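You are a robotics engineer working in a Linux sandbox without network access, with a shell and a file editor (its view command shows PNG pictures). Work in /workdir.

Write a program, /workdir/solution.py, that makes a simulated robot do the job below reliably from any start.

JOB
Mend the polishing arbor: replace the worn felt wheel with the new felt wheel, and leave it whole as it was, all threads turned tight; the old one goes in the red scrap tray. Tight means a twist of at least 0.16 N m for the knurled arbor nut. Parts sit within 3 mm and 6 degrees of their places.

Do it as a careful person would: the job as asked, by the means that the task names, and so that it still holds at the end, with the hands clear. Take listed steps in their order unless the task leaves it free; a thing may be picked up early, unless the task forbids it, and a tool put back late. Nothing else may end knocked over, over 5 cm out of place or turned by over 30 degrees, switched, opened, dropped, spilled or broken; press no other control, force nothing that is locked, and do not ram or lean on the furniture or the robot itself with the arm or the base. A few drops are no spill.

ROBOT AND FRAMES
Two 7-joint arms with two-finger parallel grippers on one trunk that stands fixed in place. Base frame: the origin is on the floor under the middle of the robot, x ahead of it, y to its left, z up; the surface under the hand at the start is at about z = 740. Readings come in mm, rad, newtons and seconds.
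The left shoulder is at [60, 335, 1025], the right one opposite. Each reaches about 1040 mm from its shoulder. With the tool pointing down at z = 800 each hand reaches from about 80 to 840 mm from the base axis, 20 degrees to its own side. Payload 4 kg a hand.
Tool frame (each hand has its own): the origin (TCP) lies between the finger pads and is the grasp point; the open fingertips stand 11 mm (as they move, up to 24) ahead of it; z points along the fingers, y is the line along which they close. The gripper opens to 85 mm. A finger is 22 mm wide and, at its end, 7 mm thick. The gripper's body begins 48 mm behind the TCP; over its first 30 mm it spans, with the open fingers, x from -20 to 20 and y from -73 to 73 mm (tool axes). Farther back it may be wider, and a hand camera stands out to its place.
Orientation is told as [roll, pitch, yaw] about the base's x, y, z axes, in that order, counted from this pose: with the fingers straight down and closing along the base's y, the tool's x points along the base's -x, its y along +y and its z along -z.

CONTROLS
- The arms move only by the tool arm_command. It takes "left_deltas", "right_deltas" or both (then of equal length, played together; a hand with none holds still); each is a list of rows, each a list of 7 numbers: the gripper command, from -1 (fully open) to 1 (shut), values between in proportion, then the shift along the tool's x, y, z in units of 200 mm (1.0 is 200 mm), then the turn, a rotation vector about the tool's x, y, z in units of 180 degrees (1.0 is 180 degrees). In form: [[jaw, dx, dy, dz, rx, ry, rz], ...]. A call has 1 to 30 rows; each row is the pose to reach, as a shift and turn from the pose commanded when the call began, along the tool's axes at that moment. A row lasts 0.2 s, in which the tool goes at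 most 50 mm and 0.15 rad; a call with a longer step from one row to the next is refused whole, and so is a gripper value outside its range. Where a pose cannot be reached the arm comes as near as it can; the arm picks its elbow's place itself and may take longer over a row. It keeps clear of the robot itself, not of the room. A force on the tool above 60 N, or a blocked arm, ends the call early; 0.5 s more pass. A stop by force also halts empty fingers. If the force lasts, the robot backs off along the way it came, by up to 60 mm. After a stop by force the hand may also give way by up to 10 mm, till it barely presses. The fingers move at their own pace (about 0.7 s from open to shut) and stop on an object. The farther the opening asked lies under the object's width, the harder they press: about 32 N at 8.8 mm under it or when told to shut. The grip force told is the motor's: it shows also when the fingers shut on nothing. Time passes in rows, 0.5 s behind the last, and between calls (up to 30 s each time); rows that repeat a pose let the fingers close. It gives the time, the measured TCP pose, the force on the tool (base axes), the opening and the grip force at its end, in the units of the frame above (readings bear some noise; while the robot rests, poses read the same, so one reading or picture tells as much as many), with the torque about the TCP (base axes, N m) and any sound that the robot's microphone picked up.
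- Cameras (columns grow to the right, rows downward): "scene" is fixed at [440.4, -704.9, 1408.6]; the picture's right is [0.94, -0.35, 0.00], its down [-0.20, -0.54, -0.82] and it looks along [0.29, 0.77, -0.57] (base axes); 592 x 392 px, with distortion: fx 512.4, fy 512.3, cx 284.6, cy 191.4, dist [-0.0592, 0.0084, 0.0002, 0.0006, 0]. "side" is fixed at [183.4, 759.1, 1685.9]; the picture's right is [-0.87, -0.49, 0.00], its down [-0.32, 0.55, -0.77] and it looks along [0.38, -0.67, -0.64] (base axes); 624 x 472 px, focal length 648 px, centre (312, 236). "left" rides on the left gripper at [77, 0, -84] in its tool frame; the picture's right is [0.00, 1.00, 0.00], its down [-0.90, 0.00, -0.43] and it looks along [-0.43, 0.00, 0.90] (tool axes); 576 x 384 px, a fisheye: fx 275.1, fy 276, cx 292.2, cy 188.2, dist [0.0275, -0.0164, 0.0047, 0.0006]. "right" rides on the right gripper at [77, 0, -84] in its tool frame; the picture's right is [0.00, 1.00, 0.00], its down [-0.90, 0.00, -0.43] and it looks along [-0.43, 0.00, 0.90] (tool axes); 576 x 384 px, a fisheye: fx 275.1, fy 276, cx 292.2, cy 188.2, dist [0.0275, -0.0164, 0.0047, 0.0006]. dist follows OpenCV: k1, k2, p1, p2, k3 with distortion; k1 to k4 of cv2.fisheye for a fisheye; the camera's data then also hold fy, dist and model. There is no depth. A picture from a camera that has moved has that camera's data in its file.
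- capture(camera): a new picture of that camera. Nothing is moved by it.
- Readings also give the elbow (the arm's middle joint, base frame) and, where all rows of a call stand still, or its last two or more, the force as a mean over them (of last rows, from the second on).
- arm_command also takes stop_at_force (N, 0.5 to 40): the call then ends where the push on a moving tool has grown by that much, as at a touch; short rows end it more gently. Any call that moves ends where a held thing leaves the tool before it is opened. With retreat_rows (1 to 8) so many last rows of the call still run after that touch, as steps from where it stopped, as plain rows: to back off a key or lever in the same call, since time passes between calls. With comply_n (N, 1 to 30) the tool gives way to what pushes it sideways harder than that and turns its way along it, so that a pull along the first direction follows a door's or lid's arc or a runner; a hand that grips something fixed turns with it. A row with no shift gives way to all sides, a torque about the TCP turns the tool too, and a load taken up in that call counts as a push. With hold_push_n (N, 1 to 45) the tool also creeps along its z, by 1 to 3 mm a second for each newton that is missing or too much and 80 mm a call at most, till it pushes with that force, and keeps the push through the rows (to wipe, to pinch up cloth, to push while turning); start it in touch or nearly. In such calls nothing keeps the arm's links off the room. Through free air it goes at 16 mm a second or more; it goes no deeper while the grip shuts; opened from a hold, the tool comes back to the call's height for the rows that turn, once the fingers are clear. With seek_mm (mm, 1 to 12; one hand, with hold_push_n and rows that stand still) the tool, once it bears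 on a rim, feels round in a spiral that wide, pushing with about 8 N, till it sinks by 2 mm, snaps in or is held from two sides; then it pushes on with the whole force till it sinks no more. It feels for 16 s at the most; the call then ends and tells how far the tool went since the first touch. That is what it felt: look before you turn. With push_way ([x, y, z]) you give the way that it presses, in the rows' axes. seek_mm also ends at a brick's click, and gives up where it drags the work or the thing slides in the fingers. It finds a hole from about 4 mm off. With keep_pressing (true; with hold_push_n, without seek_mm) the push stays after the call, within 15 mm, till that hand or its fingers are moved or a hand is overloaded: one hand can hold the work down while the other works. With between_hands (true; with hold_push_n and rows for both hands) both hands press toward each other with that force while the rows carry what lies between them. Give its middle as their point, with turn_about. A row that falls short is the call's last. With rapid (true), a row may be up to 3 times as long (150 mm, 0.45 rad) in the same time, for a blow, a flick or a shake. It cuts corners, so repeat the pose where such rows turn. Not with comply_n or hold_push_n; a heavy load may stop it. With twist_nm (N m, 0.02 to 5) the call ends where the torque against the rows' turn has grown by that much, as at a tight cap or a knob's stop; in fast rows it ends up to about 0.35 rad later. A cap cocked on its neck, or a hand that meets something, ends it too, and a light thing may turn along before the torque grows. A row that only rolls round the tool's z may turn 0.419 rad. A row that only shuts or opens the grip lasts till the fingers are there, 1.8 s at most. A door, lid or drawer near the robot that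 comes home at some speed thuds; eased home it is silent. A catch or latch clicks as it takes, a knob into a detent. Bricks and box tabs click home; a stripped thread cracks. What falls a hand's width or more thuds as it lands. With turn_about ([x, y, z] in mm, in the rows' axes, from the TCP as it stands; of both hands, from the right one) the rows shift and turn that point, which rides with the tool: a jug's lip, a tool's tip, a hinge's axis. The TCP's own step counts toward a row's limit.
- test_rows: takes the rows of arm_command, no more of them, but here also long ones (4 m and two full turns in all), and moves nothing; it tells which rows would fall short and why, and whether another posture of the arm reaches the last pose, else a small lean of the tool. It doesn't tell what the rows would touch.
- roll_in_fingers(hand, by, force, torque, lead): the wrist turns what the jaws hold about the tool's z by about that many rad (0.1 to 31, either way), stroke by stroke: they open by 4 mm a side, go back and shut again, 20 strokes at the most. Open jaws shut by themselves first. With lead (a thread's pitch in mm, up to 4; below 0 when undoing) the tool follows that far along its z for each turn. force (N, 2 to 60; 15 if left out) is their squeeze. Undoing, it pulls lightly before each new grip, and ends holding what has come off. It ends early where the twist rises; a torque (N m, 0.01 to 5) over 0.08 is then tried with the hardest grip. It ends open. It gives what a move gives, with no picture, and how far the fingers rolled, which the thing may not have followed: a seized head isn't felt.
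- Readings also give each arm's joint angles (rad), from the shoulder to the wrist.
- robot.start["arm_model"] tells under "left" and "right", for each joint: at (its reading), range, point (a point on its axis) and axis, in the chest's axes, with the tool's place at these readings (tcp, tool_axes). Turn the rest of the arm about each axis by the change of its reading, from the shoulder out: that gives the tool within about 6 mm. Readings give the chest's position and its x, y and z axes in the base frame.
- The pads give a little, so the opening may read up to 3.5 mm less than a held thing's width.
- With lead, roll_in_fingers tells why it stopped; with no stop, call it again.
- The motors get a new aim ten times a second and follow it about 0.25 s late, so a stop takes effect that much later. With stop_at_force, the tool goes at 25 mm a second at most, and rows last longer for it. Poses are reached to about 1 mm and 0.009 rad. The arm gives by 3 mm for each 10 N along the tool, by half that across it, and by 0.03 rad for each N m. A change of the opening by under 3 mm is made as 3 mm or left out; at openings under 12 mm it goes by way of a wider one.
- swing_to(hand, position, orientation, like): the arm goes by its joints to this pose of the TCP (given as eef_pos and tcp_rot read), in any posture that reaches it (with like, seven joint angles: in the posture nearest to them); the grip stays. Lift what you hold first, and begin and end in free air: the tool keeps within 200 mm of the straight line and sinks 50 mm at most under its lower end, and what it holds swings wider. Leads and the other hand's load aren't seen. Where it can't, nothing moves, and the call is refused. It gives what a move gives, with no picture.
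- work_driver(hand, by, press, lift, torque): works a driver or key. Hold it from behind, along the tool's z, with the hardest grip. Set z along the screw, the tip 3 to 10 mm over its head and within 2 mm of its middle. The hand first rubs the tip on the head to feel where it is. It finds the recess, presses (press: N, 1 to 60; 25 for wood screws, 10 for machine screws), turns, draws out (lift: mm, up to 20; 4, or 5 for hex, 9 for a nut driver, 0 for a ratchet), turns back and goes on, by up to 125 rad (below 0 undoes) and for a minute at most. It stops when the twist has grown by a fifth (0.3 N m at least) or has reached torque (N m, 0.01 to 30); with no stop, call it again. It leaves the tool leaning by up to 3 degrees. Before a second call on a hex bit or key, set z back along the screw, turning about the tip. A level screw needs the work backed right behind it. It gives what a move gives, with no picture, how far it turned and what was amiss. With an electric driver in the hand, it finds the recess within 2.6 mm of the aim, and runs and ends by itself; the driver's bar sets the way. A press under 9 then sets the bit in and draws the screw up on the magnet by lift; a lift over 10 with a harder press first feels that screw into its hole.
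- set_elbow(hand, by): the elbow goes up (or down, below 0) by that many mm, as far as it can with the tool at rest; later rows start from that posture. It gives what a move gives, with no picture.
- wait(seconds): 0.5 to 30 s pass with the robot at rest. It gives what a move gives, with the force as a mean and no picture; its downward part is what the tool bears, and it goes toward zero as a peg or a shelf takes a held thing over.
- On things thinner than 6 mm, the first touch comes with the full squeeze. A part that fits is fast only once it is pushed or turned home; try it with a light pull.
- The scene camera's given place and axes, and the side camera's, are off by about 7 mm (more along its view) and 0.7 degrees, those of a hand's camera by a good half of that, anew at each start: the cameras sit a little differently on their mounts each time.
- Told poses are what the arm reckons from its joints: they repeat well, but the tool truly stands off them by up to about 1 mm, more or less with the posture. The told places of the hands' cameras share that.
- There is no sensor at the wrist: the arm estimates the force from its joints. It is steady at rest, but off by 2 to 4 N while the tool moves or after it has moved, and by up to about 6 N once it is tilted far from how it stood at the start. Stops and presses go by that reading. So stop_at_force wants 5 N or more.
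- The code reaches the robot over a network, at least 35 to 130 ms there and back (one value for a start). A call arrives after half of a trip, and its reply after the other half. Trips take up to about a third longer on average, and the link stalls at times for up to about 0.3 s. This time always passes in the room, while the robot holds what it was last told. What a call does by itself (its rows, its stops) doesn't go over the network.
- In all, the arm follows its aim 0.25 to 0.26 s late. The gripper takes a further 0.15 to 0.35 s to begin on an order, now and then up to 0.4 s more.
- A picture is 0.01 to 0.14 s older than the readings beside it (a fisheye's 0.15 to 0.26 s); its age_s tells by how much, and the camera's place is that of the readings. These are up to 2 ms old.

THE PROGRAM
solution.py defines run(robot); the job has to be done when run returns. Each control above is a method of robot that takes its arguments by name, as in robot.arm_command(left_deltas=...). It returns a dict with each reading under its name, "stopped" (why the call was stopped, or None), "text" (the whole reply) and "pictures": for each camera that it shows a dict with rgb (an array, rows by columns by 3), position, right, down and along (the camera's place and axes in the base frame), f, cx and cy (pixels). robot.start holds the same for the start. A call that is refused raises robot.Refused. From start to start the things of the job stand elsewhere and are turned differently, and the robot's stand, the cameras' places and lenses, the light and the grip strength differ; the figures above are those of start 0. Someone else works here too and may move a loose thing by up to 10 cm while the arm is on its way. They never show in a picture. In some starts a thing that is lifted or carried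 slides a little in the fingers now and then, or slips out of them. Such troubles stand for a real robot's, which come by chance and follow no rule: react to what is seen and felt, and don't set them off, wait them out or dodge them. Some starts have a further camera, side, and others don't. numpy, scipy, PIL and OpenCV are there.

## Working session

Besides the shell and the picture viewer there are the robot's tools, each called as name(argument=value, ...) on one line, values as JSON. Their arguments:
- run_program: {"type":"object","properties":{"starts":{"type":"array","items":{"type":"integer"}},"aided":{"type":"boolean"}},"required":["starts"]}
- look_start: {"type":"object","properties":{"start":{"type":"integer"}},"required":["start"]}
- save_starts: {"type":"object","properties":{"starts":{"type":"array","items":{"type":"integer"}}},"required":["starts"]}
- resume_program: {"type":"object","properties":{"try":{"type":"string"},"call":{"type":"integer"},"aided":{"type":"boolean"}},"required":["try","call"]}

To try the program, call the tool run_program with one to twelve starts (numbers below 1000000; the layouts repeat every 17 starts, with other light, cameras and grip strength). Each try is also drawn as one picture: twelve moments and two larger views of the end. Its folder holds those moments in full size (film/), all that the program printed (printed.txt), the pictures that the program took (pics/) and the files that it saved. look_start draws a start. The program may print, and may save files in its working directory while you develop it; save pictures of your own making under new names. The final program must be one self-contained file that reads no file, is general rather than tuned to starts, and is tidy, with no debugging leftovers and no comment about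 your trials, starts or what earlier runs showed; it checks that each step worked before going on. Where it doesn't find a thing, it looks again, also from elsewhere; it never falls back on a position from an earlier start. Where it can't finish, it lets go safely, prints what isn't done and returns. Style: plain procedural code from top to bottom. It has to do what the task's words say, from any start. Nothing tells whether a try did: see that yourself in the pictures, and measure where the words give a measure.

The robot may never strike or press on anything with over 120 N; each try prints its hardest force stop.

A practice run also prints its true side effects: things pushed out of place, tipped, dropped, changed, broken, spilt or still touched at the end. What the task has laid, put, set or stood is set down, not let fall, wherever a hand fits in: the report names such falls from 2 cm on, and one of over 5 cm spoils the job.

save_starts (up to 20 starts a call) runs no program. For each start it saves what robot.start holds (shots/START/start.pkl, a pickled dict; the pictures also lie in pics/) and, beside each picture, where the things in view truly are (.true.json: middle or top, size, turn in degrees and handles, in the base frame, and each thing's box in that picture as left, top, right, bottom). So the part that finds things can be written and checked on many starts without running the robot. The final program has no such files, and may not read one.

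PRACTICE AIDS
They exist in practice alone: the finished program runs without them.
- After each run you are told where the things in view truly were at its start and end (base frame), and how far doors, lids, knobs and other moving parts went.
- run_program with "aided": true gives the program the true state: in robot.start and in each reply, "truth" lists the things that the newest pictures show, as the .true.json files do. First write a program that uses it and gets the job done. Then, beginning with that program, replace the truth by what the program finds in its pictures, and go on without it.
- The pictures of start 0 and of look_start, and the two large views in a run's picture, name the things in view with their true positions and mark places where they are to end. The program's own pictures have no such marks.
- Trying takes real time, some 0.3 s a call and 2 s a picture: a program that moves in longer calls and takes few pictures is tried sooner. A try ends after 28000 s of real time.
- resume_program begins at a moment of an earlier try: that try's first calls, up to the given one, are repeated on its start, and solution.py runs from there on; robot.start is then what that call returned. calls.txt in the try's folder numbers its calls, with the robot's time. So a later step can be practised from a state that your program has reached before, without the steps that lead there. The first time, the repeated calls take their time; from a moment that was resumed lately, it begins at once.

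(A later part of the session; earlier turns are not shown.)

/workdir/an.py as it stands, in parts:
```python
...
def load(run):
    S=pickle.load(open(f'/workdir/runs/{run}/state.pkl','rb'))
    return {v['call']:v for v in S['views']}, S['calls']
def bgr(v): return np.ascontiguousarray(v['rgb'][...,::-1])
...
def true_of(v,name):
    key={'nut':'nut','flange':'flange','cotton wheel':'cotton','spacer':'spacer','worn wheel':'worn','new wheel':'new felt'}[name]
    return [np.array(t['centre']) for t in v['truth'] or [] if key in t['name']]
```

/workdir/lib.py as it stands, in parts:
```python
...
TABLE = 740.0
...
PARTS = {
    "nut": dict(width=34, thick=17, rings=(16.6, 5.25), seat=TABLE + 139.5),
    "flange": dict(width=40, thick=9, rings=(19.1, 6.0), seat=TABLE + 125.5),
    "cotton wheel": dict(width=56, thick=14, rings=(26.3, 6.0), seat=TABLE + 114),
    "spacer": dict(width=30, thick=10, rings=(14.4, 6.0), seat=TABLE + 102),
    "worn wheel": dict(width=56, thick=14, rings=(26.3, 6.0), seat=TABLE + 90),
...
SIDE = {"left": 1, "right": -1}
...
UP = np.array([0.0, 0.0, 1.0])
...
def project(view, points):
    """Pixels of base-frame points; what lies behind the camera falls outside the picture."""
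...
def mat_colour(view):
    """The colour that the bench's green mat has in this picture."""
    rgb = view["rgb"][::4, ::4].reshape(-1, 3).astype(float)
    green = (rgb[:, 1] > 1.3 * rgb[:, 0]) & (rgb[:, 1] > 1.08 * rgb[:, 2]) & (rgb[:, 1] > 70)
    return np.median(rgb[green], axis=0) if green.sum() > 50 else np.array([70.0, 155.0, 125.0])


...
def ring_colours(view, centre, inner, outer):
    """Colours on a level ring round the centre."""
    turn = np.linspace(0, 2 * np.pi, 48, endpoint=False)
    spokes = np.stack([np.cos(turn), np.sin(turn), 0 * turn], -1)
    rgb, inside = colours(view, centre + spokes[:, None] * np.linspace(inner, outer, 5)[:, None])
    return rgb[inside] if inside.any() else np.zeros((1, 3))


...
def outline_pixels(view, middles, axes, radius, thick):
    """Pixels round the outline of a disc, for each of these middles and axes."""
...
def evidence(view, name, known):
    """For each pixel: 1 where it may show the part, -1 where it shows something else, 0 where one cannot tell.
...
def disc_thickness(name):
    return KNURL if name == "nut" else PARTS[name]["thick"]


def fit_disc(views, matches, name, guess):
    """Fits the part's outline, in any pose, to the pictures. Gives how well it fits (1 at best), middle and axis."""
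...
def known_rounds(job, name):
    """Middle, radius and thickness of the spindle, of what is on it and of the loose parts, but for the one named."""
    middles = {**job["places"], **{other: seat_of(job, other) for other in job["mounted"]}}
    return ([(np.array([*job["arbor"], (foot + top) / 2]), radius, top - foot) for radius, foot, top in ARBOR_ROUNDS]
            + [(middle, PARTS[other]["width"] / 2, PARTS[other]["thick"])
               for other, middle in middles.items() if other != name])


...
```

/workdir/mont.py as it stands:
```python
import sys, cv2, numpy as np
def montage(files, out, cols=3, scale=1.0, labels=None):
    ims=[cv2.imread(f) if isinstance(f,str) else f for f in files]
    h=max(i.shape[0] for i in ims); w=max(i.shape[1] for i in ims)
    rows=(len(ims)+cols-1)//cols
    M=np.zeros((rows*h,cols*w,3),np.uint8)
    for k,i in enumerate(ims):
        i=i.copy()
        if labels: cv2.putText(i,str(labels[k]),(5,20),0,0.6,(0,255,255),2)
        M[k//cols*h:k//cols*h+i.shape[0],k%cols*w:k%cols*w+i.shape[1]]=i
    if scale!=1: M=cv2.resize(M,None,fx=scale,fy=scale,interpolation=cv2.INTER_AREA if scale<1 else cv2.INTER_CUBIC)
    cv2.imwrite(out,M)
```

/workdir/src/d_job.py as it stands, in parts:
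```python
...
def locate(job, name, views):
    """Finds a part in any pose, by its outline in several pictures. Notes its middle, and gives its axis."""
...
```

```bash
cd /workdir && cat > t12.py <<'E'
from an import *
for d in sorted(glob.glob('shots/*/start.pkl'),key=lambda x:int(x.split('/')[1])):
    S=pickle.load(open(d,'rb'))
    print(d.split('/')[1],*[(np.round(S[h+'_eef_pos']).astype(int).tolist(),np.round(S[h+'_tcp_rot'],1).tolist(),np.round(S[h+'_joint angles'],1).tolist()) for h in SIDE])
E
python t12.py | tr -d ',' | cut -c1-170
```

```text
0 ([444 123 1068] [-0.0 0.0 0.0] [0.0 0.4 -0.7 1.4 0.2 1.4 2.4]) ([407 -212 1136] [0.0 0.0 0.0] [-0.5 0.3 -1.2 1.4 0.3 1.6 2.5])
1 ([367 84 1155] [0.0 0.0 0.0] [0.5 0.2 -0.2 1.3 0.0 1.7 2.4]) ([397 -233 1109] [0.0 -0.0 -0.0] [-0.8 0.5 -1.6 1.5 0.5 1.6 2.3])
2 ([447 109 1093] [0.0 0.0 0.0] [0.3 0.3 -0.3 1.3 0.1 1.5 2.5]) ([420 -187 1148] [0.0 0.0 0.0] [-0.1 0.2 -0.7 1.3 0.2 1.6 2.6])
3 ([420 187 1157] [0.0 -0.0 0.0] [-0.2 0.2 -0.7 1.3 0.2 1.7 2.6]) ([395 -237 1168] [0.0 -0.0 -0.0] [-0.7 0.3 -1.4 1.4 0.3 1.7 2.5])
4 ([439 135 1134] [0.0 0.0 0.0] [0.1 0.3 -0.6 1.2 0.2 1.6 2.5]) ([466 -282 1079] [0.0 0.0 -0.0] [-0.7 0.6 -1.5 1.5 0.6 1.6 2.4])
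5 ([456 297 1066] [0.0 -0.0 0.0] [2.3 -0.7 1.5 1.6 0.7 1.6 2.4]) ([439 -135 1136] [0.0 0.0 0.0] [0.1 0.3 -0.5 1.2 0.2 1.6 2.5])
6 ([444 118 1124] [0.0 -0.0 0.0] [0.2 0.3 -0.5 1.2 0.2 1.6 2.5]) ([403 -222 1171] [0.0 -0.0 0.0] [-0.4 0.2 -0.9 1.3 0.2 1.7 2.7])
7 ([444 120 1078] [-0.0 0.0 0.0] [0.1 0.3 -0.5 1.4 0.2 1.5 2.5]) ([420 -187 1151] [-0.0 0.0 0.0] [-0.2 0.3 -0.8 1.3 0.2 1.7 2.6])
8 ([442 125 1100] [0.0 0.0 0.0] [0.1 0.3 -0.5 1.3 0.2 1.5 2.5]) ([478 -259 1081] [0.0 0.0 -0.0] [-0.6 0.5 -1.3 1.4 0.5 1.6 2.5])
9 ([354 127 1156] [0.0 0.0 0.0] [0.5 0.1 -0.2 1.4 0.0 1.6 2.5]) ([463 -284 1065] [0.0 -0.0 0.0] [-0.7 0.5 -1.2 1.5 0.4 1.5 2.6])
10 ([443 122 1115] [0.0 0.0 0.0] [0.2 0.3 -0.5 1.3 0.1 1.6 2.5]) ([426 -172 1076] [0.0 0.0 0.0] [-0.2 0.3 -0.8 1.5 0.2 1.4 2.5])
11 ([443 124 1120] [0.0 0.0 0.0] [0.2 0.3 -0.5 1.3 0.1 1.6 2.5]) ([415 -198 1081] [0.0 0.0 0.0] [-0.4 0.3 -1.1 1.5 0.3 1.4 2.5])
12 ([436 147 1067] [0.0 -0.0 -0.0] [-0.0 0.3 -0.7 1.5 0.2 1.4 2.5]) ([418 -192 1144] [0.0 0.0 0.0] [-0.3 0.3 -0.9 1.3 0.2 1.6 2.6])
13 ([408 213 1142] [0.0 0.0 -0.0] [-0.1 0.2 -0.5 1.4 0.1 1.6 2.7]) ([448 -107 1067] [0.0 0.0 -0.0] [0.2 0.4 -0.5 1.4 0.2 1.4 2.5])
14 ([438 140 1087] [0.0 0.0 -0.0] [0.0 0.3 -0.7 1.4 0.2 1.5 2.5]) ([407 -214 1095] [0.0 -0.0 -0.0] [-0.6 0.3 -1.3 1.5 0.3 1.5 2.5])
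15 ([413 201 1168] [-0.0 0.0 -0.0] [-0.0 0.2 -0.5 1.3 0.1 1.7 2.7]) ([419 -189 1088] [0.0 0.0 0.0] [-0.4 0.3 -1.0 1.5 0.3 1.5 2.5])
16 ([431 158 1094] [0.0 0.0 0.0] [-0.1 0.3 -0.8 1.4 0.2 1.5 2.5]) ([452 -302 1080] [-0.0 -0.0 0.0] [-0.8 0.5 -1.3 1.5 0.5 1.5 2.6])
```

```bash
cd /workdir && cat > loc.py <<'E'
from an import *
KEY={'nut':'nut','flange':'flange','cotton wheel':'cotton','spacer':'spacer','worn wheel':'worn','new wheel':'new felt'}
def cases(run):
    S=pickle.load(open(f'runs/{run}/state.pkl','rb')); V={v['call']:v for v in S['views']}
    for name,ks,pj in S.get('locates',[]):
        job=pickle.loads(pj); T=None
        for k in ks:
            for t in V[k]['truth'] or []:
                if KEY[name] in t['name'] and t['centre'][2]<790: T=(t['centre'],t['tilt'])
        yield name,[V[k] for k in ks],job,T,V
def show(view,name,mid,axis,match=None,half=32,scale=3):
    p=project(view,mid); ims=[]
    for src in ([bgr(view)] + ([np.repeat(((match+1)*127).astype(np.uint8)[...,None],3,2)] if match is not None else [])):
        im=cv2.resize(src,None,fx=scale,fy=scale,interpolation=cv2.INTER_CUBIC)
        for q in outline_pixels(view,mid[None],axis[None],PARTS[name]['width']/2,disc_thickness(name))[0]:
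            cv2.circle(im,(int((q[0]+.5)*scale),int((q[1]+.5)*scale)),1,(255,0,255),-1)
        im=cv2.copyMakeBorder(im,half*scale,half*scale,half*scale,half*scale,0)
        x,y=int(np.clip(p[0],0,575)*scale),int(np.clip(p[1],0,383)*scale)
        ims.append(im[y:y+2*half*scale,x:x+2*half*scale])
    return ims
E
cat > t12.py <<'E'
from loc import *
rows=[]
def row(run,i,guess=None,vs=(0,2,4)):
    name,views,job,T,V=list(cases(run))[i]
    known = known_rounds(job, name) + [(np.array([*job["arbor"], TABLE + 26]), 34, 26)]
    M=[evidence(v,name,known) for v in views]
    if guess is None: ax=locate(job,name,views); mid=job['places'][name]; sc=0
    else: sc,mid,ax=fit_disc(views,M,name,np.array(guess,float))
    print(run,i,name,sc,mid,ax,T)
    rows.append(np.hstack(sum([show(views[k],name,mid,ax,M[k]) for k in vs],[])))
row('013_start0',0); row('013_start13',0,[835,115,755],(0,1,2)); row('013_start15',5); row('013_start15',6); row('013_start1',1,None,(0,1,2)); row('013_start4',0); row('013_start3',3)
cv2.imwrite('v/a.png',np.vstack(rows))
E
python t12.py
```

```text
013_start0 0 spacer 0 [549.14 151.89 758.54] [-0.65  0.12 -0.75] ([739.0, 31.0, 755.0], 90)
013_start13 0 spacer 0.0728209485144665 [833.63 118.62 762.03] [ 0.72 -0.62  0.32] ([835.0, 115.0, 755.0], 90)
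013_start15 5 flange 0 [ 648.89 -114.95  751.48] [ 0.08 -0.41  0.91] None
013_start15 6 flange 0 [ 650.42 -107.28  754.55] [-0.46  0.39  0.8 ] None
013_start1 1 new wheel 0 [640.3  150.78 752.18] [0.01 0.23 0.97] None
013_start4 0 worn wheel 0 [603.19 -14.41 764.79] [0.75 0.14 0.65] ([598.0, -15.0, 759.0], 26)
013_start3 3 flange 0 [ 638.41 -100.95  751.26] [0.04 0.41 0.91] ([705.0, -169.0, 753.0], 27)
```

View /workdir/v/a.png

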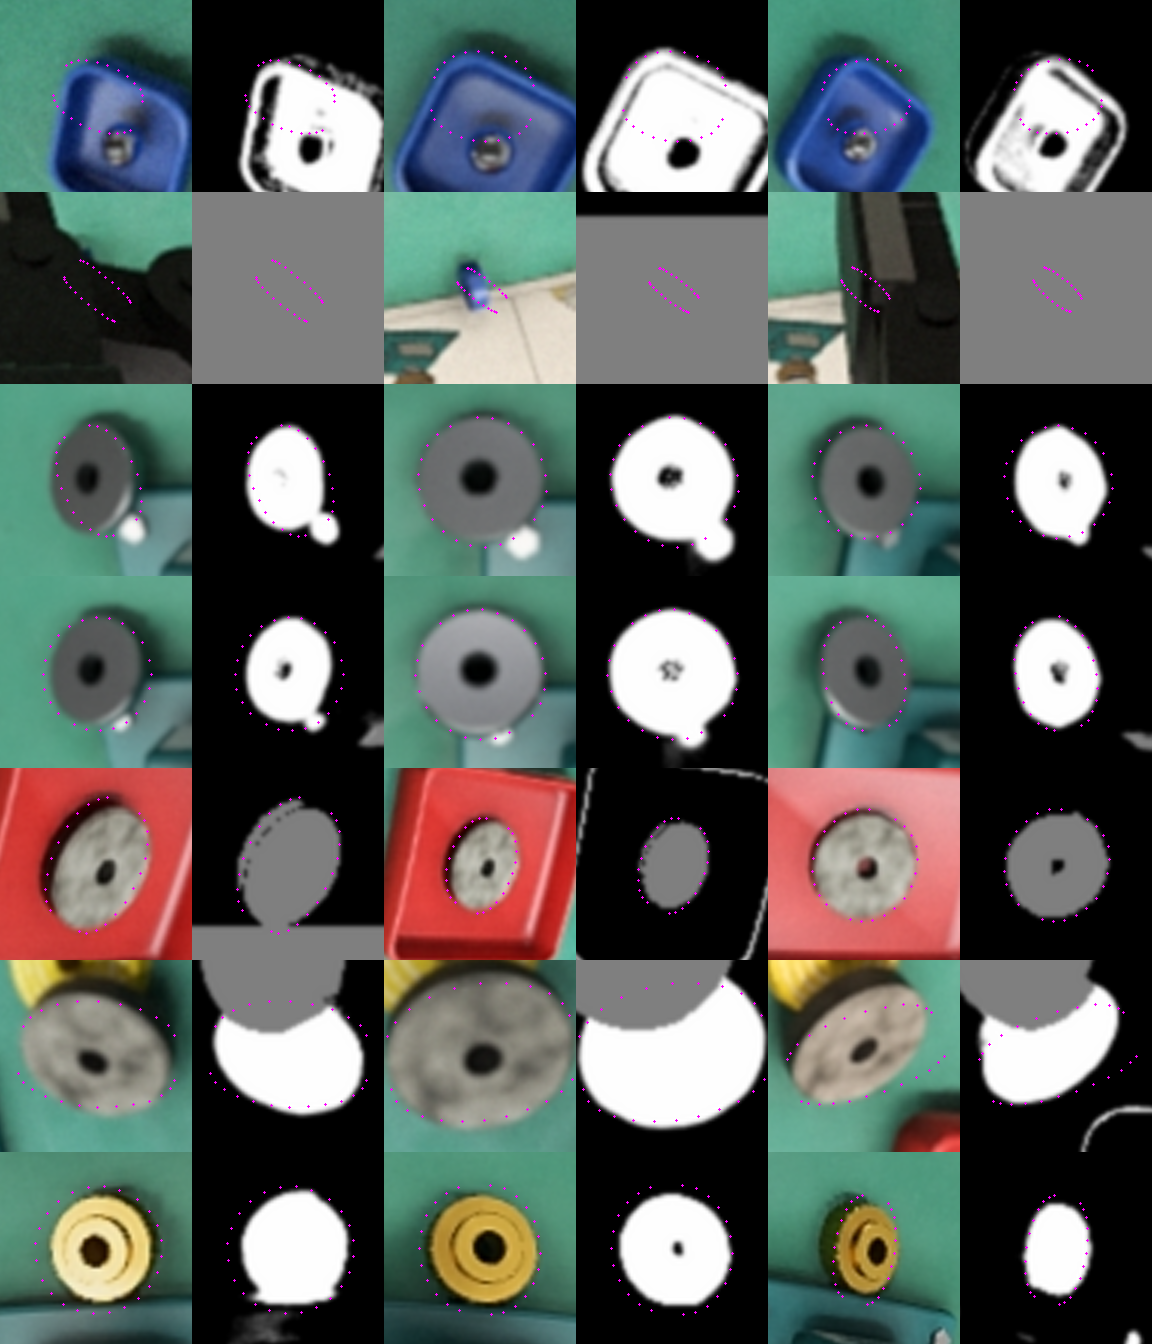

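```bash
cd /workdir && cat > t12.py <<'E'
from loc import *
D={n:[] for n in list(PARTS)+['plate','mat']}
for d in sorted(glob.glob('runs/01[123]_*')):
    S=pickle.load(open(d+'/state.pkl','rb'))
    for v in S['views'][14::2]:
        mat=mat_colour(v); D['mat'].append([*(mat[[0,2]]/mat[1]),1])
        for t in v['truth'] or []:
            c=np.array(t.get('centre',[0,0,0]),float)
            if np.linalg.norm((c-v['position'])[:2])>0.9*(v['position'][2]-740): continue
            if 'sisal' in t['name']:
                for s in (-1,1):
                    p=project(v,np.array([c[0]-36,c[1]+s*40,750]))
                    if 0<p[0]<575 and 0<p[1]<215 and v['position'][0]<c[0]-20:
                        f=v['rgb'][int(p[1]),int(p[0])].astype(float)+1; D['plate'].append([f[0]/f[1],f[2]/f[1],f[1]/mat[1]])
            for n,k in KEY.items():
                if k in t['name'] and c[2]<752 and t['tilt'] in (0,180) and 0<project(v,c)[1]<200 and 20<project(v,c)[0]<550:
                    f=np.median(ring_colours(v,c+UP*PARTS[n]['thick']/2,8,PARTS[n]['rings'][0]-3),axis=0)+1
                    D[n].append([f[0]/f[1],f[2]/f[1],f[1]/mat[1]])
for n,a in D.items():
    a=np.array(a); print(n,len(a),*[k+str(np.percentile(a[:,i],[0.3,2,50,98,99.7])) for i,k in enumerate(('r/g','b/g','g/mat'))])
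E
python t12.py; grep -n "spot_part(spacer.*260.*-> \[" runs/013_start0/trace.txt | head -3
```

```text
nut 364 r/g[0.96 0.98 1.08 1.31 1.34] b/g[0.31 0.35 0.66 1.   1.  ] g/mat[0.61 0.69 1.47 1.91 1.99]
flange 214 r/g[0.93 0.93 1.   1.05 1.05] b/g[0.95 0.96 1.   1.05 1.06] g/mat[0.74 0.88 1.48 1.89 1.95]
cotton wheel 135 r/g[1.   1.   1.08 1.15 1.17] b/g[0.27 0.31 0.44 0.63 0.68] g/mat[1.14 1.22 1.48 1.63 1.65]
spacer 170 r/g[0.49 0.52 0.77 0.95 0.99] b/g[1.01 1.07 1.38 2.07 2.13] g/mat[0.46 0.51 0.88 1.18 1.2 ]
worn wheel 178 r/g[1.01 1.01 1.03 1.09 1.1 ] b/g[0.85 0.85 0.9  0.93 0.93] g/mat[0.81 0.84 0.89 0.99 1.01]
new wheel 126 r/g[0.94 0.96 1.   1.06 1.06] b/g[0.92 0.94 0.98 1.02 1.02] g/mat[1.25 1.33 1.62 1.89 1.9 ]
plate 670 r/g[0.41 0.42 0.68 0.81 1.02] b/g[0.87 0.95 1.01 1.07 1.44] g/mat[0.51 0.66 1.01 1.18 1.25]
mat 987 r/g[0.46 0.46 0.5  0.55 0.56] b/g[0.77 0.78 0.83 0.87 0.88] g/mat[1. 1. 1. 1. 1.]
411:      spot_part(spacer, [692.6, -87.7, 924.5], 260, 750.00) -> [606.21, -61.04, 750.0]
456:      spot_part(spacer, [675.1, -54.3, 924.6], 260, 750.00) -> [565.78, 161.97, 750.0]
478:      spot_part(spacer, [565.5, 271.1, 1060.2], 260, 750.00) -> [567.64, 150.16, 750.0]
```

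```bash
cd /workdir && ls && cat build.sh exp.sh tr.sh && wc -l src/* && cat src/a_vision.py
```

```text
__pycache__
an.py
build.sh
dev.py
drops.py
e1.py
e2.py
exp.sh
lib.py
loc.py
mont.py
old
pics
runs
shots
solution.py
src
start0
summ.py
t0.py
t1.py
t10.py
t11.py
t12.py
t13.py
t2.py
t3.py
t4.py
t5.py
t6.py
t7.py
t8.py
t9.py
tr.sh
v
#!/bin/bash
cd /workdir
cat src/a_vision.py src/b_motion.py src/c_map.py src/d_job.py > lib.py
if [ "$1" = final ]; then cp lib.py solution.py; else cat lib.py src/z_debug.py > solution.py; fi
python -m pyflakes lib.py 2>/dev/null; python -c "import ast;ast.parse(open('solution.py').read())"; wc -l solution.py
#!/bin/bash
# usage: exp.sh file  -> solution = lib + experiment + debug
cd /workdir
cat src/a_vision.py src/b_motion.py src/c_map.py src/d_job.py $1 src/z_debug.py > solution.py
python -c "import ast;ast.parse(open('solution.py').read())"
#!/bin/bash
# tr.sh run from-pattern nlines [full]
f=/workdir/runs/$1/trace.txt
if [ -n "$4" ]; then grep -m1 -A100000 "$2" $f | sed 's/stopped in row \([0-9]*\) ([a-z]* hand): the force on the tool changed.*/TOUCH\1/' | cut -c1-${W:-190} | head -$3
else grep -m1 -A100000 "$2" $f | grep -v -E "^ *#[0-9]+ [0-9]+s arm_.*[0-9] +$" | sed 's/stopped in row \([0-9]*\) ([a-z]* hand): the force on the tool changed.*/TOUCH\1/' | cut -c1-${W:-190} | head -$3; fi
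  294 src/a_vision.py
  167 src/b_motion.py
  167 src/c_map.py
  549 src/d_job.py
   74 src/z_debug.py
 1251 total
"""Mends the polishing arbor: swaps the worn felt wheel for the new one and tightens the nut again."""

import cv2
import numpy as np
from scipy.optimize import least_squares
from scipy.spatial.transform import Rotation

# ---------------------------------------------------------------- measures (mm, rad, N, N m)

TABLE = 740.0
SPINDLE_TOP = TABLE + 145
PLATE_TOP = TABLE + 10
TRAY_FLOOR = TABLE + 4
TRAY_RIM = TABLE + 30
TRAVEL = TABLE + 185            # with the TCP this high, what it holds passes over the arbor
OVERVIEW = TABLE + 320          # with the TCP this high, the hand passes over the leaflet
PITCH = 1.5
THREAD_LENGTH = 9.0
TWIST = 0.32                    # aimed at: twice what counts as tight, as the reading is rough
NUT_YAW = -1.0
KNURL = 11.5                    # the thickness of the nut without the collar on its underside
GUARD = 14.0                    # a push of this much means that the hand has met something
TRIES = 12

# Width, thickness, the radii of the top face's rim and bore, and the height of the middle on the arbor.
PARTS = {
    "nut": dict(width=34, thick=17, rings=(16.6, 5.25), seat=TABLE + 139.5),
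    "flange": dict(width=40, thick=9, rings=(19.1, 6.0), seat=TABLE + 125.5),
    "cotton wheel": dict(width=56, thick=14, rings=(26.3, 6.0), seat=TABLE + 114),
    "spacer": dict(width=30, thick=10, rings=(14.4, 6.0), seat=TABLE + 102),
    "worn wheel": dict(width=56, thick=14, rings=(26.3, 6.0), seat=TABLE + 90),
    "new wheel": dict(width=56, thick=14, rings=(26.3, 6.0), seat=TABLE + 90),
}
# What stays on the arbor. Radius, foot and top of the spindle, the lower spacer and the sisal wheel;
# length, width and top of the bearing block and the base plate.
ARBOR_ROUNDS = ((7, TABLE + 42, SPINDLE_TOP), (15, TABLE + 73, TABLE + 83), (28, TABLE + 59, TABLE + 73))
ARBOR_BOXES = (((54, 66), TABLE + 42), ((88, 126), PLATE_TOP))
TRAY_INSIDE = (136, 106)

SIDE = {"left": 1, "right": -1}
SHOULDER = {hand: np.array([60.0, 335.0 * side, 1025.0]) for hand, side in SIDE.items()}
ARM_REACH = 731.0               # shoulder to wrist
HAND_LENGTH = 310.0             # wrist to TCP
FULL_OPENING = 85.0
TIP_GAP = 2.0                   # the fingertips stay this far above what a part lies on
LEANS = (-0.66, 0.91)           # the hand can lean this far by the table: a quarter turn in all
ROLLING_YAW = 1.2               # with this yaw it leans sideways to its arm
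CAMERA_PLACE = np.array([77.0, 0.0, -84.5])
CAMERA_AXES = np.array([[0, 1, 0], [-0.903, 0, -0.4297], [-0.4297, 0, 0.903]])

CELL = 2.0                      # the map of the bench
MAP_X = np.arange(150, 1100, CELL)
MAP_Y = np.arange(-650, 650, CELL)
UP = np.array([0.0, 0.0, 1.0])
UPRIGHT = np.zeros(3)

# Where a hand looks from for a thing: ahead of and left of where it is thought to be, and how high.
VIEWPOINTS = ((0, 0, TRAVEL), (0, -110, OVERVIEW), (0, 110, OVERVIEW), (-130, 0, OVERVIEW), (-130, -250, OVERVIEW),
              (60, -250, OVERVIEW), (-260, 0, OVERVIEW), (-130, 250, OVERVIEW), (60, 250, OVERVIEW))
CLOSE_VIEWPOINTS = ((0, 170, TRAVEL), (-70, 100, TRAVEL), (30, 0, TRAVEL), (-70, -100, TRAVEL), (0, -170, TRAVEL))


class Stuck(Exception):
    """The job cannot go on."""


# ---------------------------------------------------------------- pictures

def make_view(picture, position, mount):
    """A picture with its camera's pose, put right by the mount's error (shift and turn in the camera's axes)."""
    axes = np.array([picture["right"], picture["down"], picture["along"]], float)
    return dict(picture, told=np.array(position, float), position=position + mount[:3] @ axes,
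                axes=Rotation.from_rotvec(mount[3:]).as_matrix().T @ axes)


def project(view, points):
    """Pixels of base-frame points; what lies behind the camera falls outside the picture."""
    q = (np.asarray(points, float) - view["position"]) @ view["axes"].T
    side = np.maximum(np.hypot(q[..., 0], q[..., 1]), 1e-9)
    angle = np.arctan2(side, q[..., 2])
    k = view.get("dist", np.zeros(5))
    if view.get("model") == "fisheye":
        a2 = angle ** 2
        out, limit = angle * (1 + a2 * (k[0] + a2 * (k[1] + a2 * (k[2] + a2 * k[3])))), 1.08
    else:
        t = np.tan(np.minimum(angle, 1.0))
        out, limit = t * (1 + k[0] * t ** 2 + k[1] * t ** 4), 0.95
    u = view["cx"] + view["f"] * out * q[..., 0] / side
    v = view["cy"] + view.get("fy", view["f"]) * out * q[..., 1] / side
    return np.where((angle < limit)[..., None], np.stack([u, v], -1), -100.0)


def colours(view, points):
    """Colours at a 2-D array of base-frame points, and which of the points are in the picture."""
    pixels = project(view, points).astype(np.float32)
    rows, cols = view["rgb"].shape[:2]
    inside = ((pixels >= 0) & (pixels <= [cols - 1, rows - 1])).all(-1)
    rgb = cv2.remap(view["rgb"].astype(np.float32), pixels, None, cv2.INTER_CUBIC, borderMode=cv2.BORDER_REPLICATE)
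    return np.clip(rgb, 0, 255), inside


def level_grid(xs, ys, z):
    x, y = np.meshgrid(xs, ys, indexing="ij")
    return np.stack([x, y, np.full(x.shape, float(z))], -1)


def along_sight(view, points, z):
    """Where the lines of sight to the points cross the height z."""
    rays = np.asarray(points, float) - view["position"]
    return view["position"] + rays * ((z - view["position"][2]) / rays[..., 2:])


def mat_colour(view):
    """The colour that the bench's green mat has in this picture."""
    rgb = view["rgb"][::4, ::4].reshape(-1, 3).astype(float)
    green = (rgb[:, 1] > 1.3 * rgb[:, 0]) & (rgb[:, 1] > 1.08 * rgb[:, 2]) & (rgb[:, 1] > 70)
    return np.median(rgb[green], axis=0) if green.sum() > 50 else np.array([70.0, 155.0, 125.0])


def is_mat(rgb, mat):
    r, g, b = np.moveaxis(rgb, -1, 0)
    hue = (g - b) / np.maximum(g - r, 1) - (mat[1] - mat[2]) / (mat[1] - mat[0])
    depth = (g - r) / (g + 8)
    return (hue > -0.14) & (hue < 0.4) & (((depth > 0.33) & (g > 0.33 * mat[1])) | ((depth > 0.12) & (g > 0.7 * mat[1])))


def is_yellow(rgb):
    r, g, b = np.moveaxis(rgb, -1, 0)
    return (r > 60) & (g > 0.72 * r) & (g < 1.1 * r) & (b < 0.65 * g)


def is_red(rgb):
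    r, g, b = np.moveaxis(rgb, -1, 0)
    return (r > 50) & (g < 0.75 * r) & (b < 0.75 * r) & (b > 0.8 * g - 10)


def ring_spots(view, near, reach, z, radii):
    """Places within reach of near where level circles of these radii show round one middle at height z, best first."""
    step = 0.5 if reach <= 40 else 1.0
    span = np.arange(-reach - max(radii) - 4, reach + max(radii) + 4, step)
    grid = level_grid(near[0] + span, near[1] + span, z)
    rgb, inside = colours(view, grid)
    rgb = cv2.GaussianBlur(np.sqrt(rgb), (0, 0), 0.7 / step)
    gx, gy = np.gradient(rgb, step, axis=(0, 1))
    xx, yy, xy = (gx * gx).sum(-1), (gy * gy).sum(-1), (gx * gy).sum(-1)
    weight = inside / (xx + yy + 0.15)
    size = int((max(radii) + 3) / step)
    kx, ky = np.mgrid[-size:size + 1, -size:size + 1] * step
    bands = [np.exp(-0.5 * ((np.hypot(kx, ky) - radius) / 0.8) ** 2) for radius in radii]
    band, twice = np.mean([b / b.sum() for b in bands], axis=0), 2 * np.arctan2(ky, kx)
    score = (cv2.filter2D((xx - yy) * weight, -1, band * np.cos(twice), borderType=cv2.BORDER_CONSTANT)
             + cv2.filter2D(2 * xy * weight, -1, band * np.sin(twice), borderType=cv2.BORDER_CONSTANT))
    score[np.linalg.norm(grid[..., :2] - np.asarray(near)[:2], axis=-1) > reach] = 0
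    peaks = (score == cv2.dilate(score, np.ones((int(9 / step), int(9 / step))))) & (score > 0.25)
    return list(grid[peaks][np.argsort(-score[peaks])][:8])


def fit_rings(view, centre, radii):
    """Fits level circles round one middle to the colour edges near them.

    Gives the middle, the radii and the share of each circle that shows."""
    count = 72
    turn = np.tile(np.linspace(0, 2 * np.pi, count, endpoint=False), len(radii))
    spokes = np.stack([np.cos(turn), np.sin(turn), 0 * turn], -1)
    design = np.column_stack([spokes[:, :2], np.repeat(np.eye(len(radii)), count, axis=0)])
    centre, radii = np.array(centre, float), np.array(radii, float)
    pixel = np.linalg.norm(centre - view["position"]) / view["f"]
    for width in (1.2, 0.8, 0.6, 0.6):
        offsets = np.linspace(-1, 1, 33) * (width + 1.8 * pixel)
        rgb, inside = colours(view, centre + spokes[:, None] * (np.repeat(radii, count)[:, None] + offsets)[..., None])
        rgb = cv2.GaussianBlur(rgb, (7, 1), 1.5, sigmaY=0.01)
        slope = np.linalg.norm(np.gradient(rgb, offsets, axis=1), axis=-1) * pixel
        best = np.argmax(slope * np.exp(-0.5 * (offsets / (width + pixel)) ** 2), axis=1)
        around = np.abs(offsets - offsets[best][:, None]) < 1.2 * pixel
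        peak = (slope * around).max(1)
        weights = around * np.maximum(slope - 0.6 * peak[:, None], 1e-6)
        edge = (weights * offsets).sum(1) / weights.sum(1)
        trust = np.clip(inside.all(1) * (peak - 4) / 12, 1e-3, 1)
        change = np.zeros(design.shape[1])
        for scale in (3, 2, 1, 0.6, 0.5, 0.5):
            w = np.sqrt(trust) / (1 + ((edge - design @ change) / (scale * pixel)) ** 2)
            change = np.linalg.lstsq(design * w[:, None], edge * w, rcond=None)[0]
        centre[:2] += change[:2]
        radii += change[2:]
    shown = (np.abs(edge - design @ change) < 0.8 * pixel + 0.1) & (trust > 0.2)
    return centre, radii, shown.reshape(len(radii), count).mean(1)


def ring_colours(view, centre, inner, outer):
    """Colours on a level ring round the centre."""
    turn = np.linspace(0, 2 * np.pi, 48, endpoint=False)
    spokes = np.stack([np.cos(turn), np.sin(turn), 0 * turn], -1)
    rgb, inside = colours(view, centre + spokes[:, None] * np.linspace(inner, outer, 5)[:, None])
    return rgb[inside] if inside.any() else np.zeros((1, 3))


def has_colour_of(view, centre, name):
    rim, bore = PARTS[name]["rings"]
    face = np.median(ring_colours(view, centre, bore + 2, rim - 2), axis=0)
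    r, g, b = face
    grey = np.ptp(face) < 0.25 * face.max()
    light = g > min(1.17 * mat_colour(view)[1], 225)
    return {"nut": r > 0.95 * b, "flange": np.ptp(face) < 0.4 * face.max(), "spacer": b > 1.1 * g and b > 1.15 * r,
            "cotton wheel": r > 0.9 * g and b < 0.8 * g, "worn wheel": grey and not light,
            "new wheel": grey and light}[name]


def spot_part(view, name, near, reach, z, by_colour=False):
    """The middle of the part's top face, if that lies level at height z within reach of near."""
    rim, bore = PARTS[name]["rings"]
    between = (rim + PARTS[name]["width"] / 2) / 2
    for guess in ring_spots(view, near, reach, z, (between, bore)):
        centre, radii, shown = fit_rings(view, guess, (between if by_colour else rim, bore))
        if (rim - 0.8 < radii[0] < PARTS[name]["width"] / 2 + 0.9 and -1.5 < radii[1] - bore < 0.7
                and shown.min() > 0.35 and shown.sum() > 1.2 and (not by_colour or has_colour_of(view, centre, name))):
            return fit_rings(view, centre, [bore])[0] if shown[1] > 0.85 else centre
    return None


def outline_pixels(view, middles, axes, radius, thick):
    """Pixels round the outline of a disc, for each of these middles and axes."""
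    across = np.cross(axes, [0.36, 0.48, 0.8])
    across /= np.linalg.norm(across, axis=-1, keepdims=True)
    turn = np.linspace(0, 2 * np.pi, 24, endpoint=False)[:, None]
    spokes = across[:, None] * np.cos(turn) + np.cross(axes, across)[:, None] * np.sin(turn)
    sight = (view["position"] - middles)[:, None]
    far_rim = np.sign((spokes * sight).sum(-1) - radius) * np.sign((axes[:, None] * sight).sum(-1))
    return project(view, middles[:, None] + radius * spokes - far_rim[..., None] * axes[:, None] * thick / 2)


def evidence(view, name, known):
    """For each pixel: 1 where it may show the part, -1 where it shows something else, 0 where one cannot tell.

    known lists upright cylinders, as middle, radius and thickness, that must not be taken for the part."""
    rgb = view["rgb"].astype(np.float32)
    r, g, b = np.moveaxis(rgb, -1, 0)
    if name == "spacer":
        match = np.minimum((b - 1.17 * g) / (g + 8) / 0.08, (r - 0.45 * g) / (g + 8) / 0.1)
    else:
        match = np.minimum((0.14 * (g + 8) - (g - r)) / (g + 8) / 0.06, (1.25 * g + 8 - b) / (g + 8) / 0.1)
    match = np.where(is_red(rgb), -1, np.clip(match, -1, 1)).astype(np.float32)
    unsure = np.zeros(match.shape, np.uint8)
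    for middle, radius, thick in known:
        pixels = outline_pixels(view, middle[None], UP[None], radius + 2, thick + 4)[0]
        if pixels.min() > -100:
            cv2.fillPoly(unsure, [np.round(pixels).astype(np.int32)], 1)
    match = np.where(unsure > 0, np.minimum(match, 0), match)
    match[int(project(view, view["tcp"] + view["tool"] @ [14, 0, 25])[1]):] = 0
    return cv2.GaussianBlur(match, (0, 0), 0.7)


def sample(image, pixels):
    return cv2.remap(image, pixels.astype(np.float32), None, cv2.INTER_LINEAR)


def likely_places(views, matches, name):
    """Places just above the table where the pictures agree on a patch of the part's size, likeliest first."""
    grid = level_grid(MAP_X, MAP_Y, TABLE + 14)
    votes = sum(np.maximum(sample(match, project(view, grid)), 0) for view, match in zip(views, matches))
    size = PARTS[name]["width"] / CELL / 3
    votes = cv2.GaussianBlur(votes, (0, 0), size) - 1.3 * cv2.GaussianBlur(votes, (0, 0), 2.5 * size)
    peaks = (votes == cv2.dilate(votes, disc(20))) & (votes > 0.05)
    return grid[peaks][np.argsort(-votes[peaks])][:5]


def half_height(name, axes):
    """How far the lowest point of the part's disc lies under its middle."""
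    rise = np.abs(axes[..., 2])
    return PARTS[name]["width"] / 2 * np.sqrt(np.maximum(1 - rise ** 2, 0)) + disc_thickness(name) / 2 * rise


def disc_thickness(name):
    return KNURL if name == "nut" else PARTS[name]["thick"]


def fit_disc(views, matches, name, guess):
    """Fits the part's outline, in any pose, to the pictures. Gives how well it fits (1 at best), middle and axis."""
    random = np.random.default_rng(0)
    radius, thick = PARTS[name]["width"] / 2, disc_thickness(name)
    middles, axes = guess[None], UP[None]
    for spread in np.geomspace(12, 0.3, 12):
        picks = random.integers(len(middles), size=700)
        middles = np.vstack([middles, middles[picks] + random.normal(0, spread, (700, 3))])
        axes = np.vstack([axes, axes[picks] + random.normal(0, spread / 10, (700, 3))])
        axes /= np.linalg.norm(axes, axis=-1, keepdims=True)
        middles[:, 2] = np.maximum(middles[:, 2], TABLE - 1 + half_height(name, axes))
        scores = np.zeros(len(middles))
        for view, match in zip(views, matches):
            for margin in (-3.5, -1.2, 1.2, 3.5):
                pixels = outline_pixels(view, middles, axes, radius + margin, thick + 2 * margin)
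                scores -= np.sign(margin) * sample(match, pixels).mean(1) / (4 * len(views))
        best = np.argsort(-scores)[:40]
        middles, axes, score = middles[best], axes[best], scores[best[0]]
    return score, middles[0], axes[0]
```

```bash
cd /workdir && cat src/b_motion.py
```

```text
# ---------------------------------------------------------------- moving a hand
# A hand's angles are [roll, lean, yaw], as tcp_rot reads, with the yaw counted on past half a turn.

def tool_axes(angles):
    return Rotation.from_euler("xyz", angles).as_matrix() @ np.diag([-1.0, 1.0, -1.0])


def pose(job, hand):
    """The hand's measured position and angles."""
    reading = job["reading"]
    angles = np.array(reading[hand + "_tcp_rot"], float)
    by_wrist = SIDE[hand] * (2.5 - reading[hand + "_joint angles"][6])
    angles[2] += 2 * np.pi * np.round((by_wrist - angles[2]) / (2 * np.pi))
    return np.array(reading[hand + "_eef_pos"], float), angles


def tip_ahead(opening):
    """How far the fingertips stand ahead of the TCP; they swing on links 57 mm long."""
    return 57.15 * np.sqrt(1 - (opening / 114.3 - 0.094) ** 2) - 32.9


def stretch(hand, position, angles):
    """The distance from the shoulder to the wrist in this pose."""
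    return np.linalg.norm(position - HAND_LENGTH * tool_axes(angles)[:, 2] - SHOULDER[hand], axis=-1)


def within_reach(hand, position, angles):
    """The position, drawn level toward the shoulder as far as the arm needs."""
    position = np.array(position, float)
    inward = (SHOULDER[hand] - position) * [1, 1, 0]
    for share in np.arange(0, 1, 0.002):
        if stretch(hand, position + share * inward, angles) <= ARM_REACH:
            break
    return position + share * inward


def call(job, control, **arguments):
    """Runs a control and keeps its readings. Gives the reason if it stopped early."""
    job["reading"] = getattr(job["robot"], control)(**arguments)
    return job["reading"]["stopped"]


def play(job, hand, rows, **options):
    jaw = 1 - 2 * job["opening"][hand] / FULL_OPENING
    return call(job, "arm_command", **{hand + "_deltas": [[jaw, *map(float, row)] for row in rows]}, **options)


def move(job, hand, position, angles, pace=35, rest=2, **options):
    """Goes in a straight line, pace mm a row, and stands still for a moment. Gives the reason if it stopped early."""
    while True:
        here, now = pose(job, hand)
        count = int(max(1, np.ceil(np.linalg.norm(position - here) / pace), np.ceil(np.abs(angles - now).sum() / 0.14)))
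        axes = tool_axes(now)
        rows = []
        for share in np.arange(1, min(count, 20) + 1) / count:
            turn = Rotation.from_matrix(axes.T @ tool_axes(now + share * (angles - now))).as_rotvec()
            rows.append([*(share * (position - here) @ axes / 200), *(turn / np.pi)])
        stopped = play(job, hand, rows + rows[-1:] * rest * (count <= 20), **options)
        if stopped or count <= 20:
            return stopped
        if np.linalg.norm(pose(job, hand)[0] - here) < 1 and np.abs(pose(job, hand)[1] - now).sum() < 0.05:
            return "the arm does not follow"


def settle(job, hand, position, angles):
    """Goes to the pose, and works off what is left between it and the measured one. False if it meets something."""
    for _ in range(5):
        here, now = pose(job, hand)
        if np.linalg.norm((position - here) * [1, 1, 0.6]) < 0.6 and np.abs(angles - now).max() < 0.008:
            break
        if move(job, hand, position, angles, pace=5, stop_at_force=GUARD):
            return False
    return True


def is_near(one, other):
    return np.linalg.norm(one[0] - other[0]) < 4 and np.abs(one[1] - other[1]).max() < 0.05


def travel(job, hand, position, angles):
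    """Goes up, across above the arbor, and down; it turns only upright.

    False if it meets something on the way down, or if what it carries gets away."""
    if job["active"] != hand:
        stand_back(job, job["active"])
        job["active"] = hand
    here, now = pose(job, hand)
    position = within_reach(hand, position, angles)
    height = max(TRAVEL, position[2], min(here[2], OVERVIEW))
    legs = []
    if np.abs(angles - now).max() > 0.1:
        legs = [(here, now), (here, now * UP), (position, angles * UP), (position, angles)]
    elif np.linalg.norm((position - here)[:2]) > 12:
        legs = [(here, now), (position, angles)]
    legs = [(within_reach(hand, [*place[:2], height], turn), turn) for place, turn in legs] + [(position, angles)]
    for leg, following in zip(legs, legs[1:] + [None]):
        if following and (is_near(leg, following) or is_near(leg, pose(job, hand))):
            continue
        gently = {"stop_at_force": GUARD} if leg[0][2] < TRAVEL - 5 else {}
        if move(job, hand, *leg, rest=0 if following else 2, **gently):
            call(job, "wait", seconds=0.5)
            return False
    if np.linalg.norm(pose(job, hand)[0] - position) > 8:
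        raise Stuck("the %s arm cannot get to where it is needed" % hand)
    return True


def stand_back(job, hand):
    """Takes the hand up and out to its own side."""
    here, now = pose(job, hand)
    if here[2] < TRAVEL - 3:
        move(job, hand, within_reach(hand, [*here[:2], TRAVEL], now), now, rest=0)
    job["opening"][hand] = FULL_OPENING
    move(job, hand, np.array([380.0, 380.0 * SIDE[hand], OVERVIEW]), np.zeros(3), pace=45)


def set_fingers(job, hand, opening):
    job["opening"][hand] = min(opening, FULL_OPENING)
    play(job, hand, [[0] * 6] * 3)


def holds(job, hand, name):
    """Whether the fingers press on something as wide as the part."""
    reading = job["reading"]
    return -4.5 < reading[hand + "_opening"] - PARTS[name]["width"] < 2 and reading[hand + "_grasp_force"] > 5


def look(job, hand):
    """A new picture from the hand's camera; it also brings the map up to date."""
    picture = job["robot"].capture(camera=hand)["pictures"][hand]
    here, _ = pose(job, hand)
    axes = np.array([picture["right"], picture["down"], picture["along"]]).T @ CAMERA_AXES
    view = make_view(picture, here + axes @ CAMERA_PLACE, job["mount"][hand])
    view.update(tcp=here, tool=axes)
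    update_map(job, view)
    return view


def calibrate(job, hand, name, centre, lowest):
    """Finds how the camera sits on the hand, from pictures of a part at a known height. Gives the part's middle."""
    sightings = []
    set_fingers(job, hand, FULL_OPENING)
    for yaw, ahead, outward, above in ((0, -30, 30, 50), (0, -15, -20, 20), (0, 0, 0, 0), (1.0, 0, 20, 15),
                                       (1.6, 0, 0, 0), (2.4, -40, 10, 5), (3.1, 0, 0, 0), (3.1, -40, 20, 50),
                                       (1.6, -30, 40, 10), (0, 0, 0, 0)):
        angles = np.array([0, 0, SIDE[hand] * yaw])
        place = [centre[0] + ahead, centre[1] + SIDE[hand] * outward, lowest + above]
        move(job, hand, within_reach(hand, place, angles), angles)
        view = look(job, hand)
        seen = spot_part(view, name, centre, 30, centre[2])
        if seen is not None:
            sightings.append((view, project(view, seen)))

    def misfit(x):
        pixels = [project(make_view(view, view["told"], x[:6]), [*x[6:], centre[2]]) - pixel for view, pixel in sightings]
        return np.concatenate([np.ravel(pixels) / 0.5, x[:3] / 4, x[3:6] / 0.007])

    if len(sightings) < 7:
        return None
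    best = least_squares(misfit, [*np.zeros(6), *centre[:2]], x_scale=[1, 1, 1, 0.003, 0.003, 0.003, 1, 1], loss="soft_l1")
    if np.median(np.abs(best.fun[:-6])) > 1.5:
        return None
    job["mount"][hand] = best.x[:6]
    job["calibrated"].add(hand)
    return np.array([*best.x[6:], centre[2]])
```

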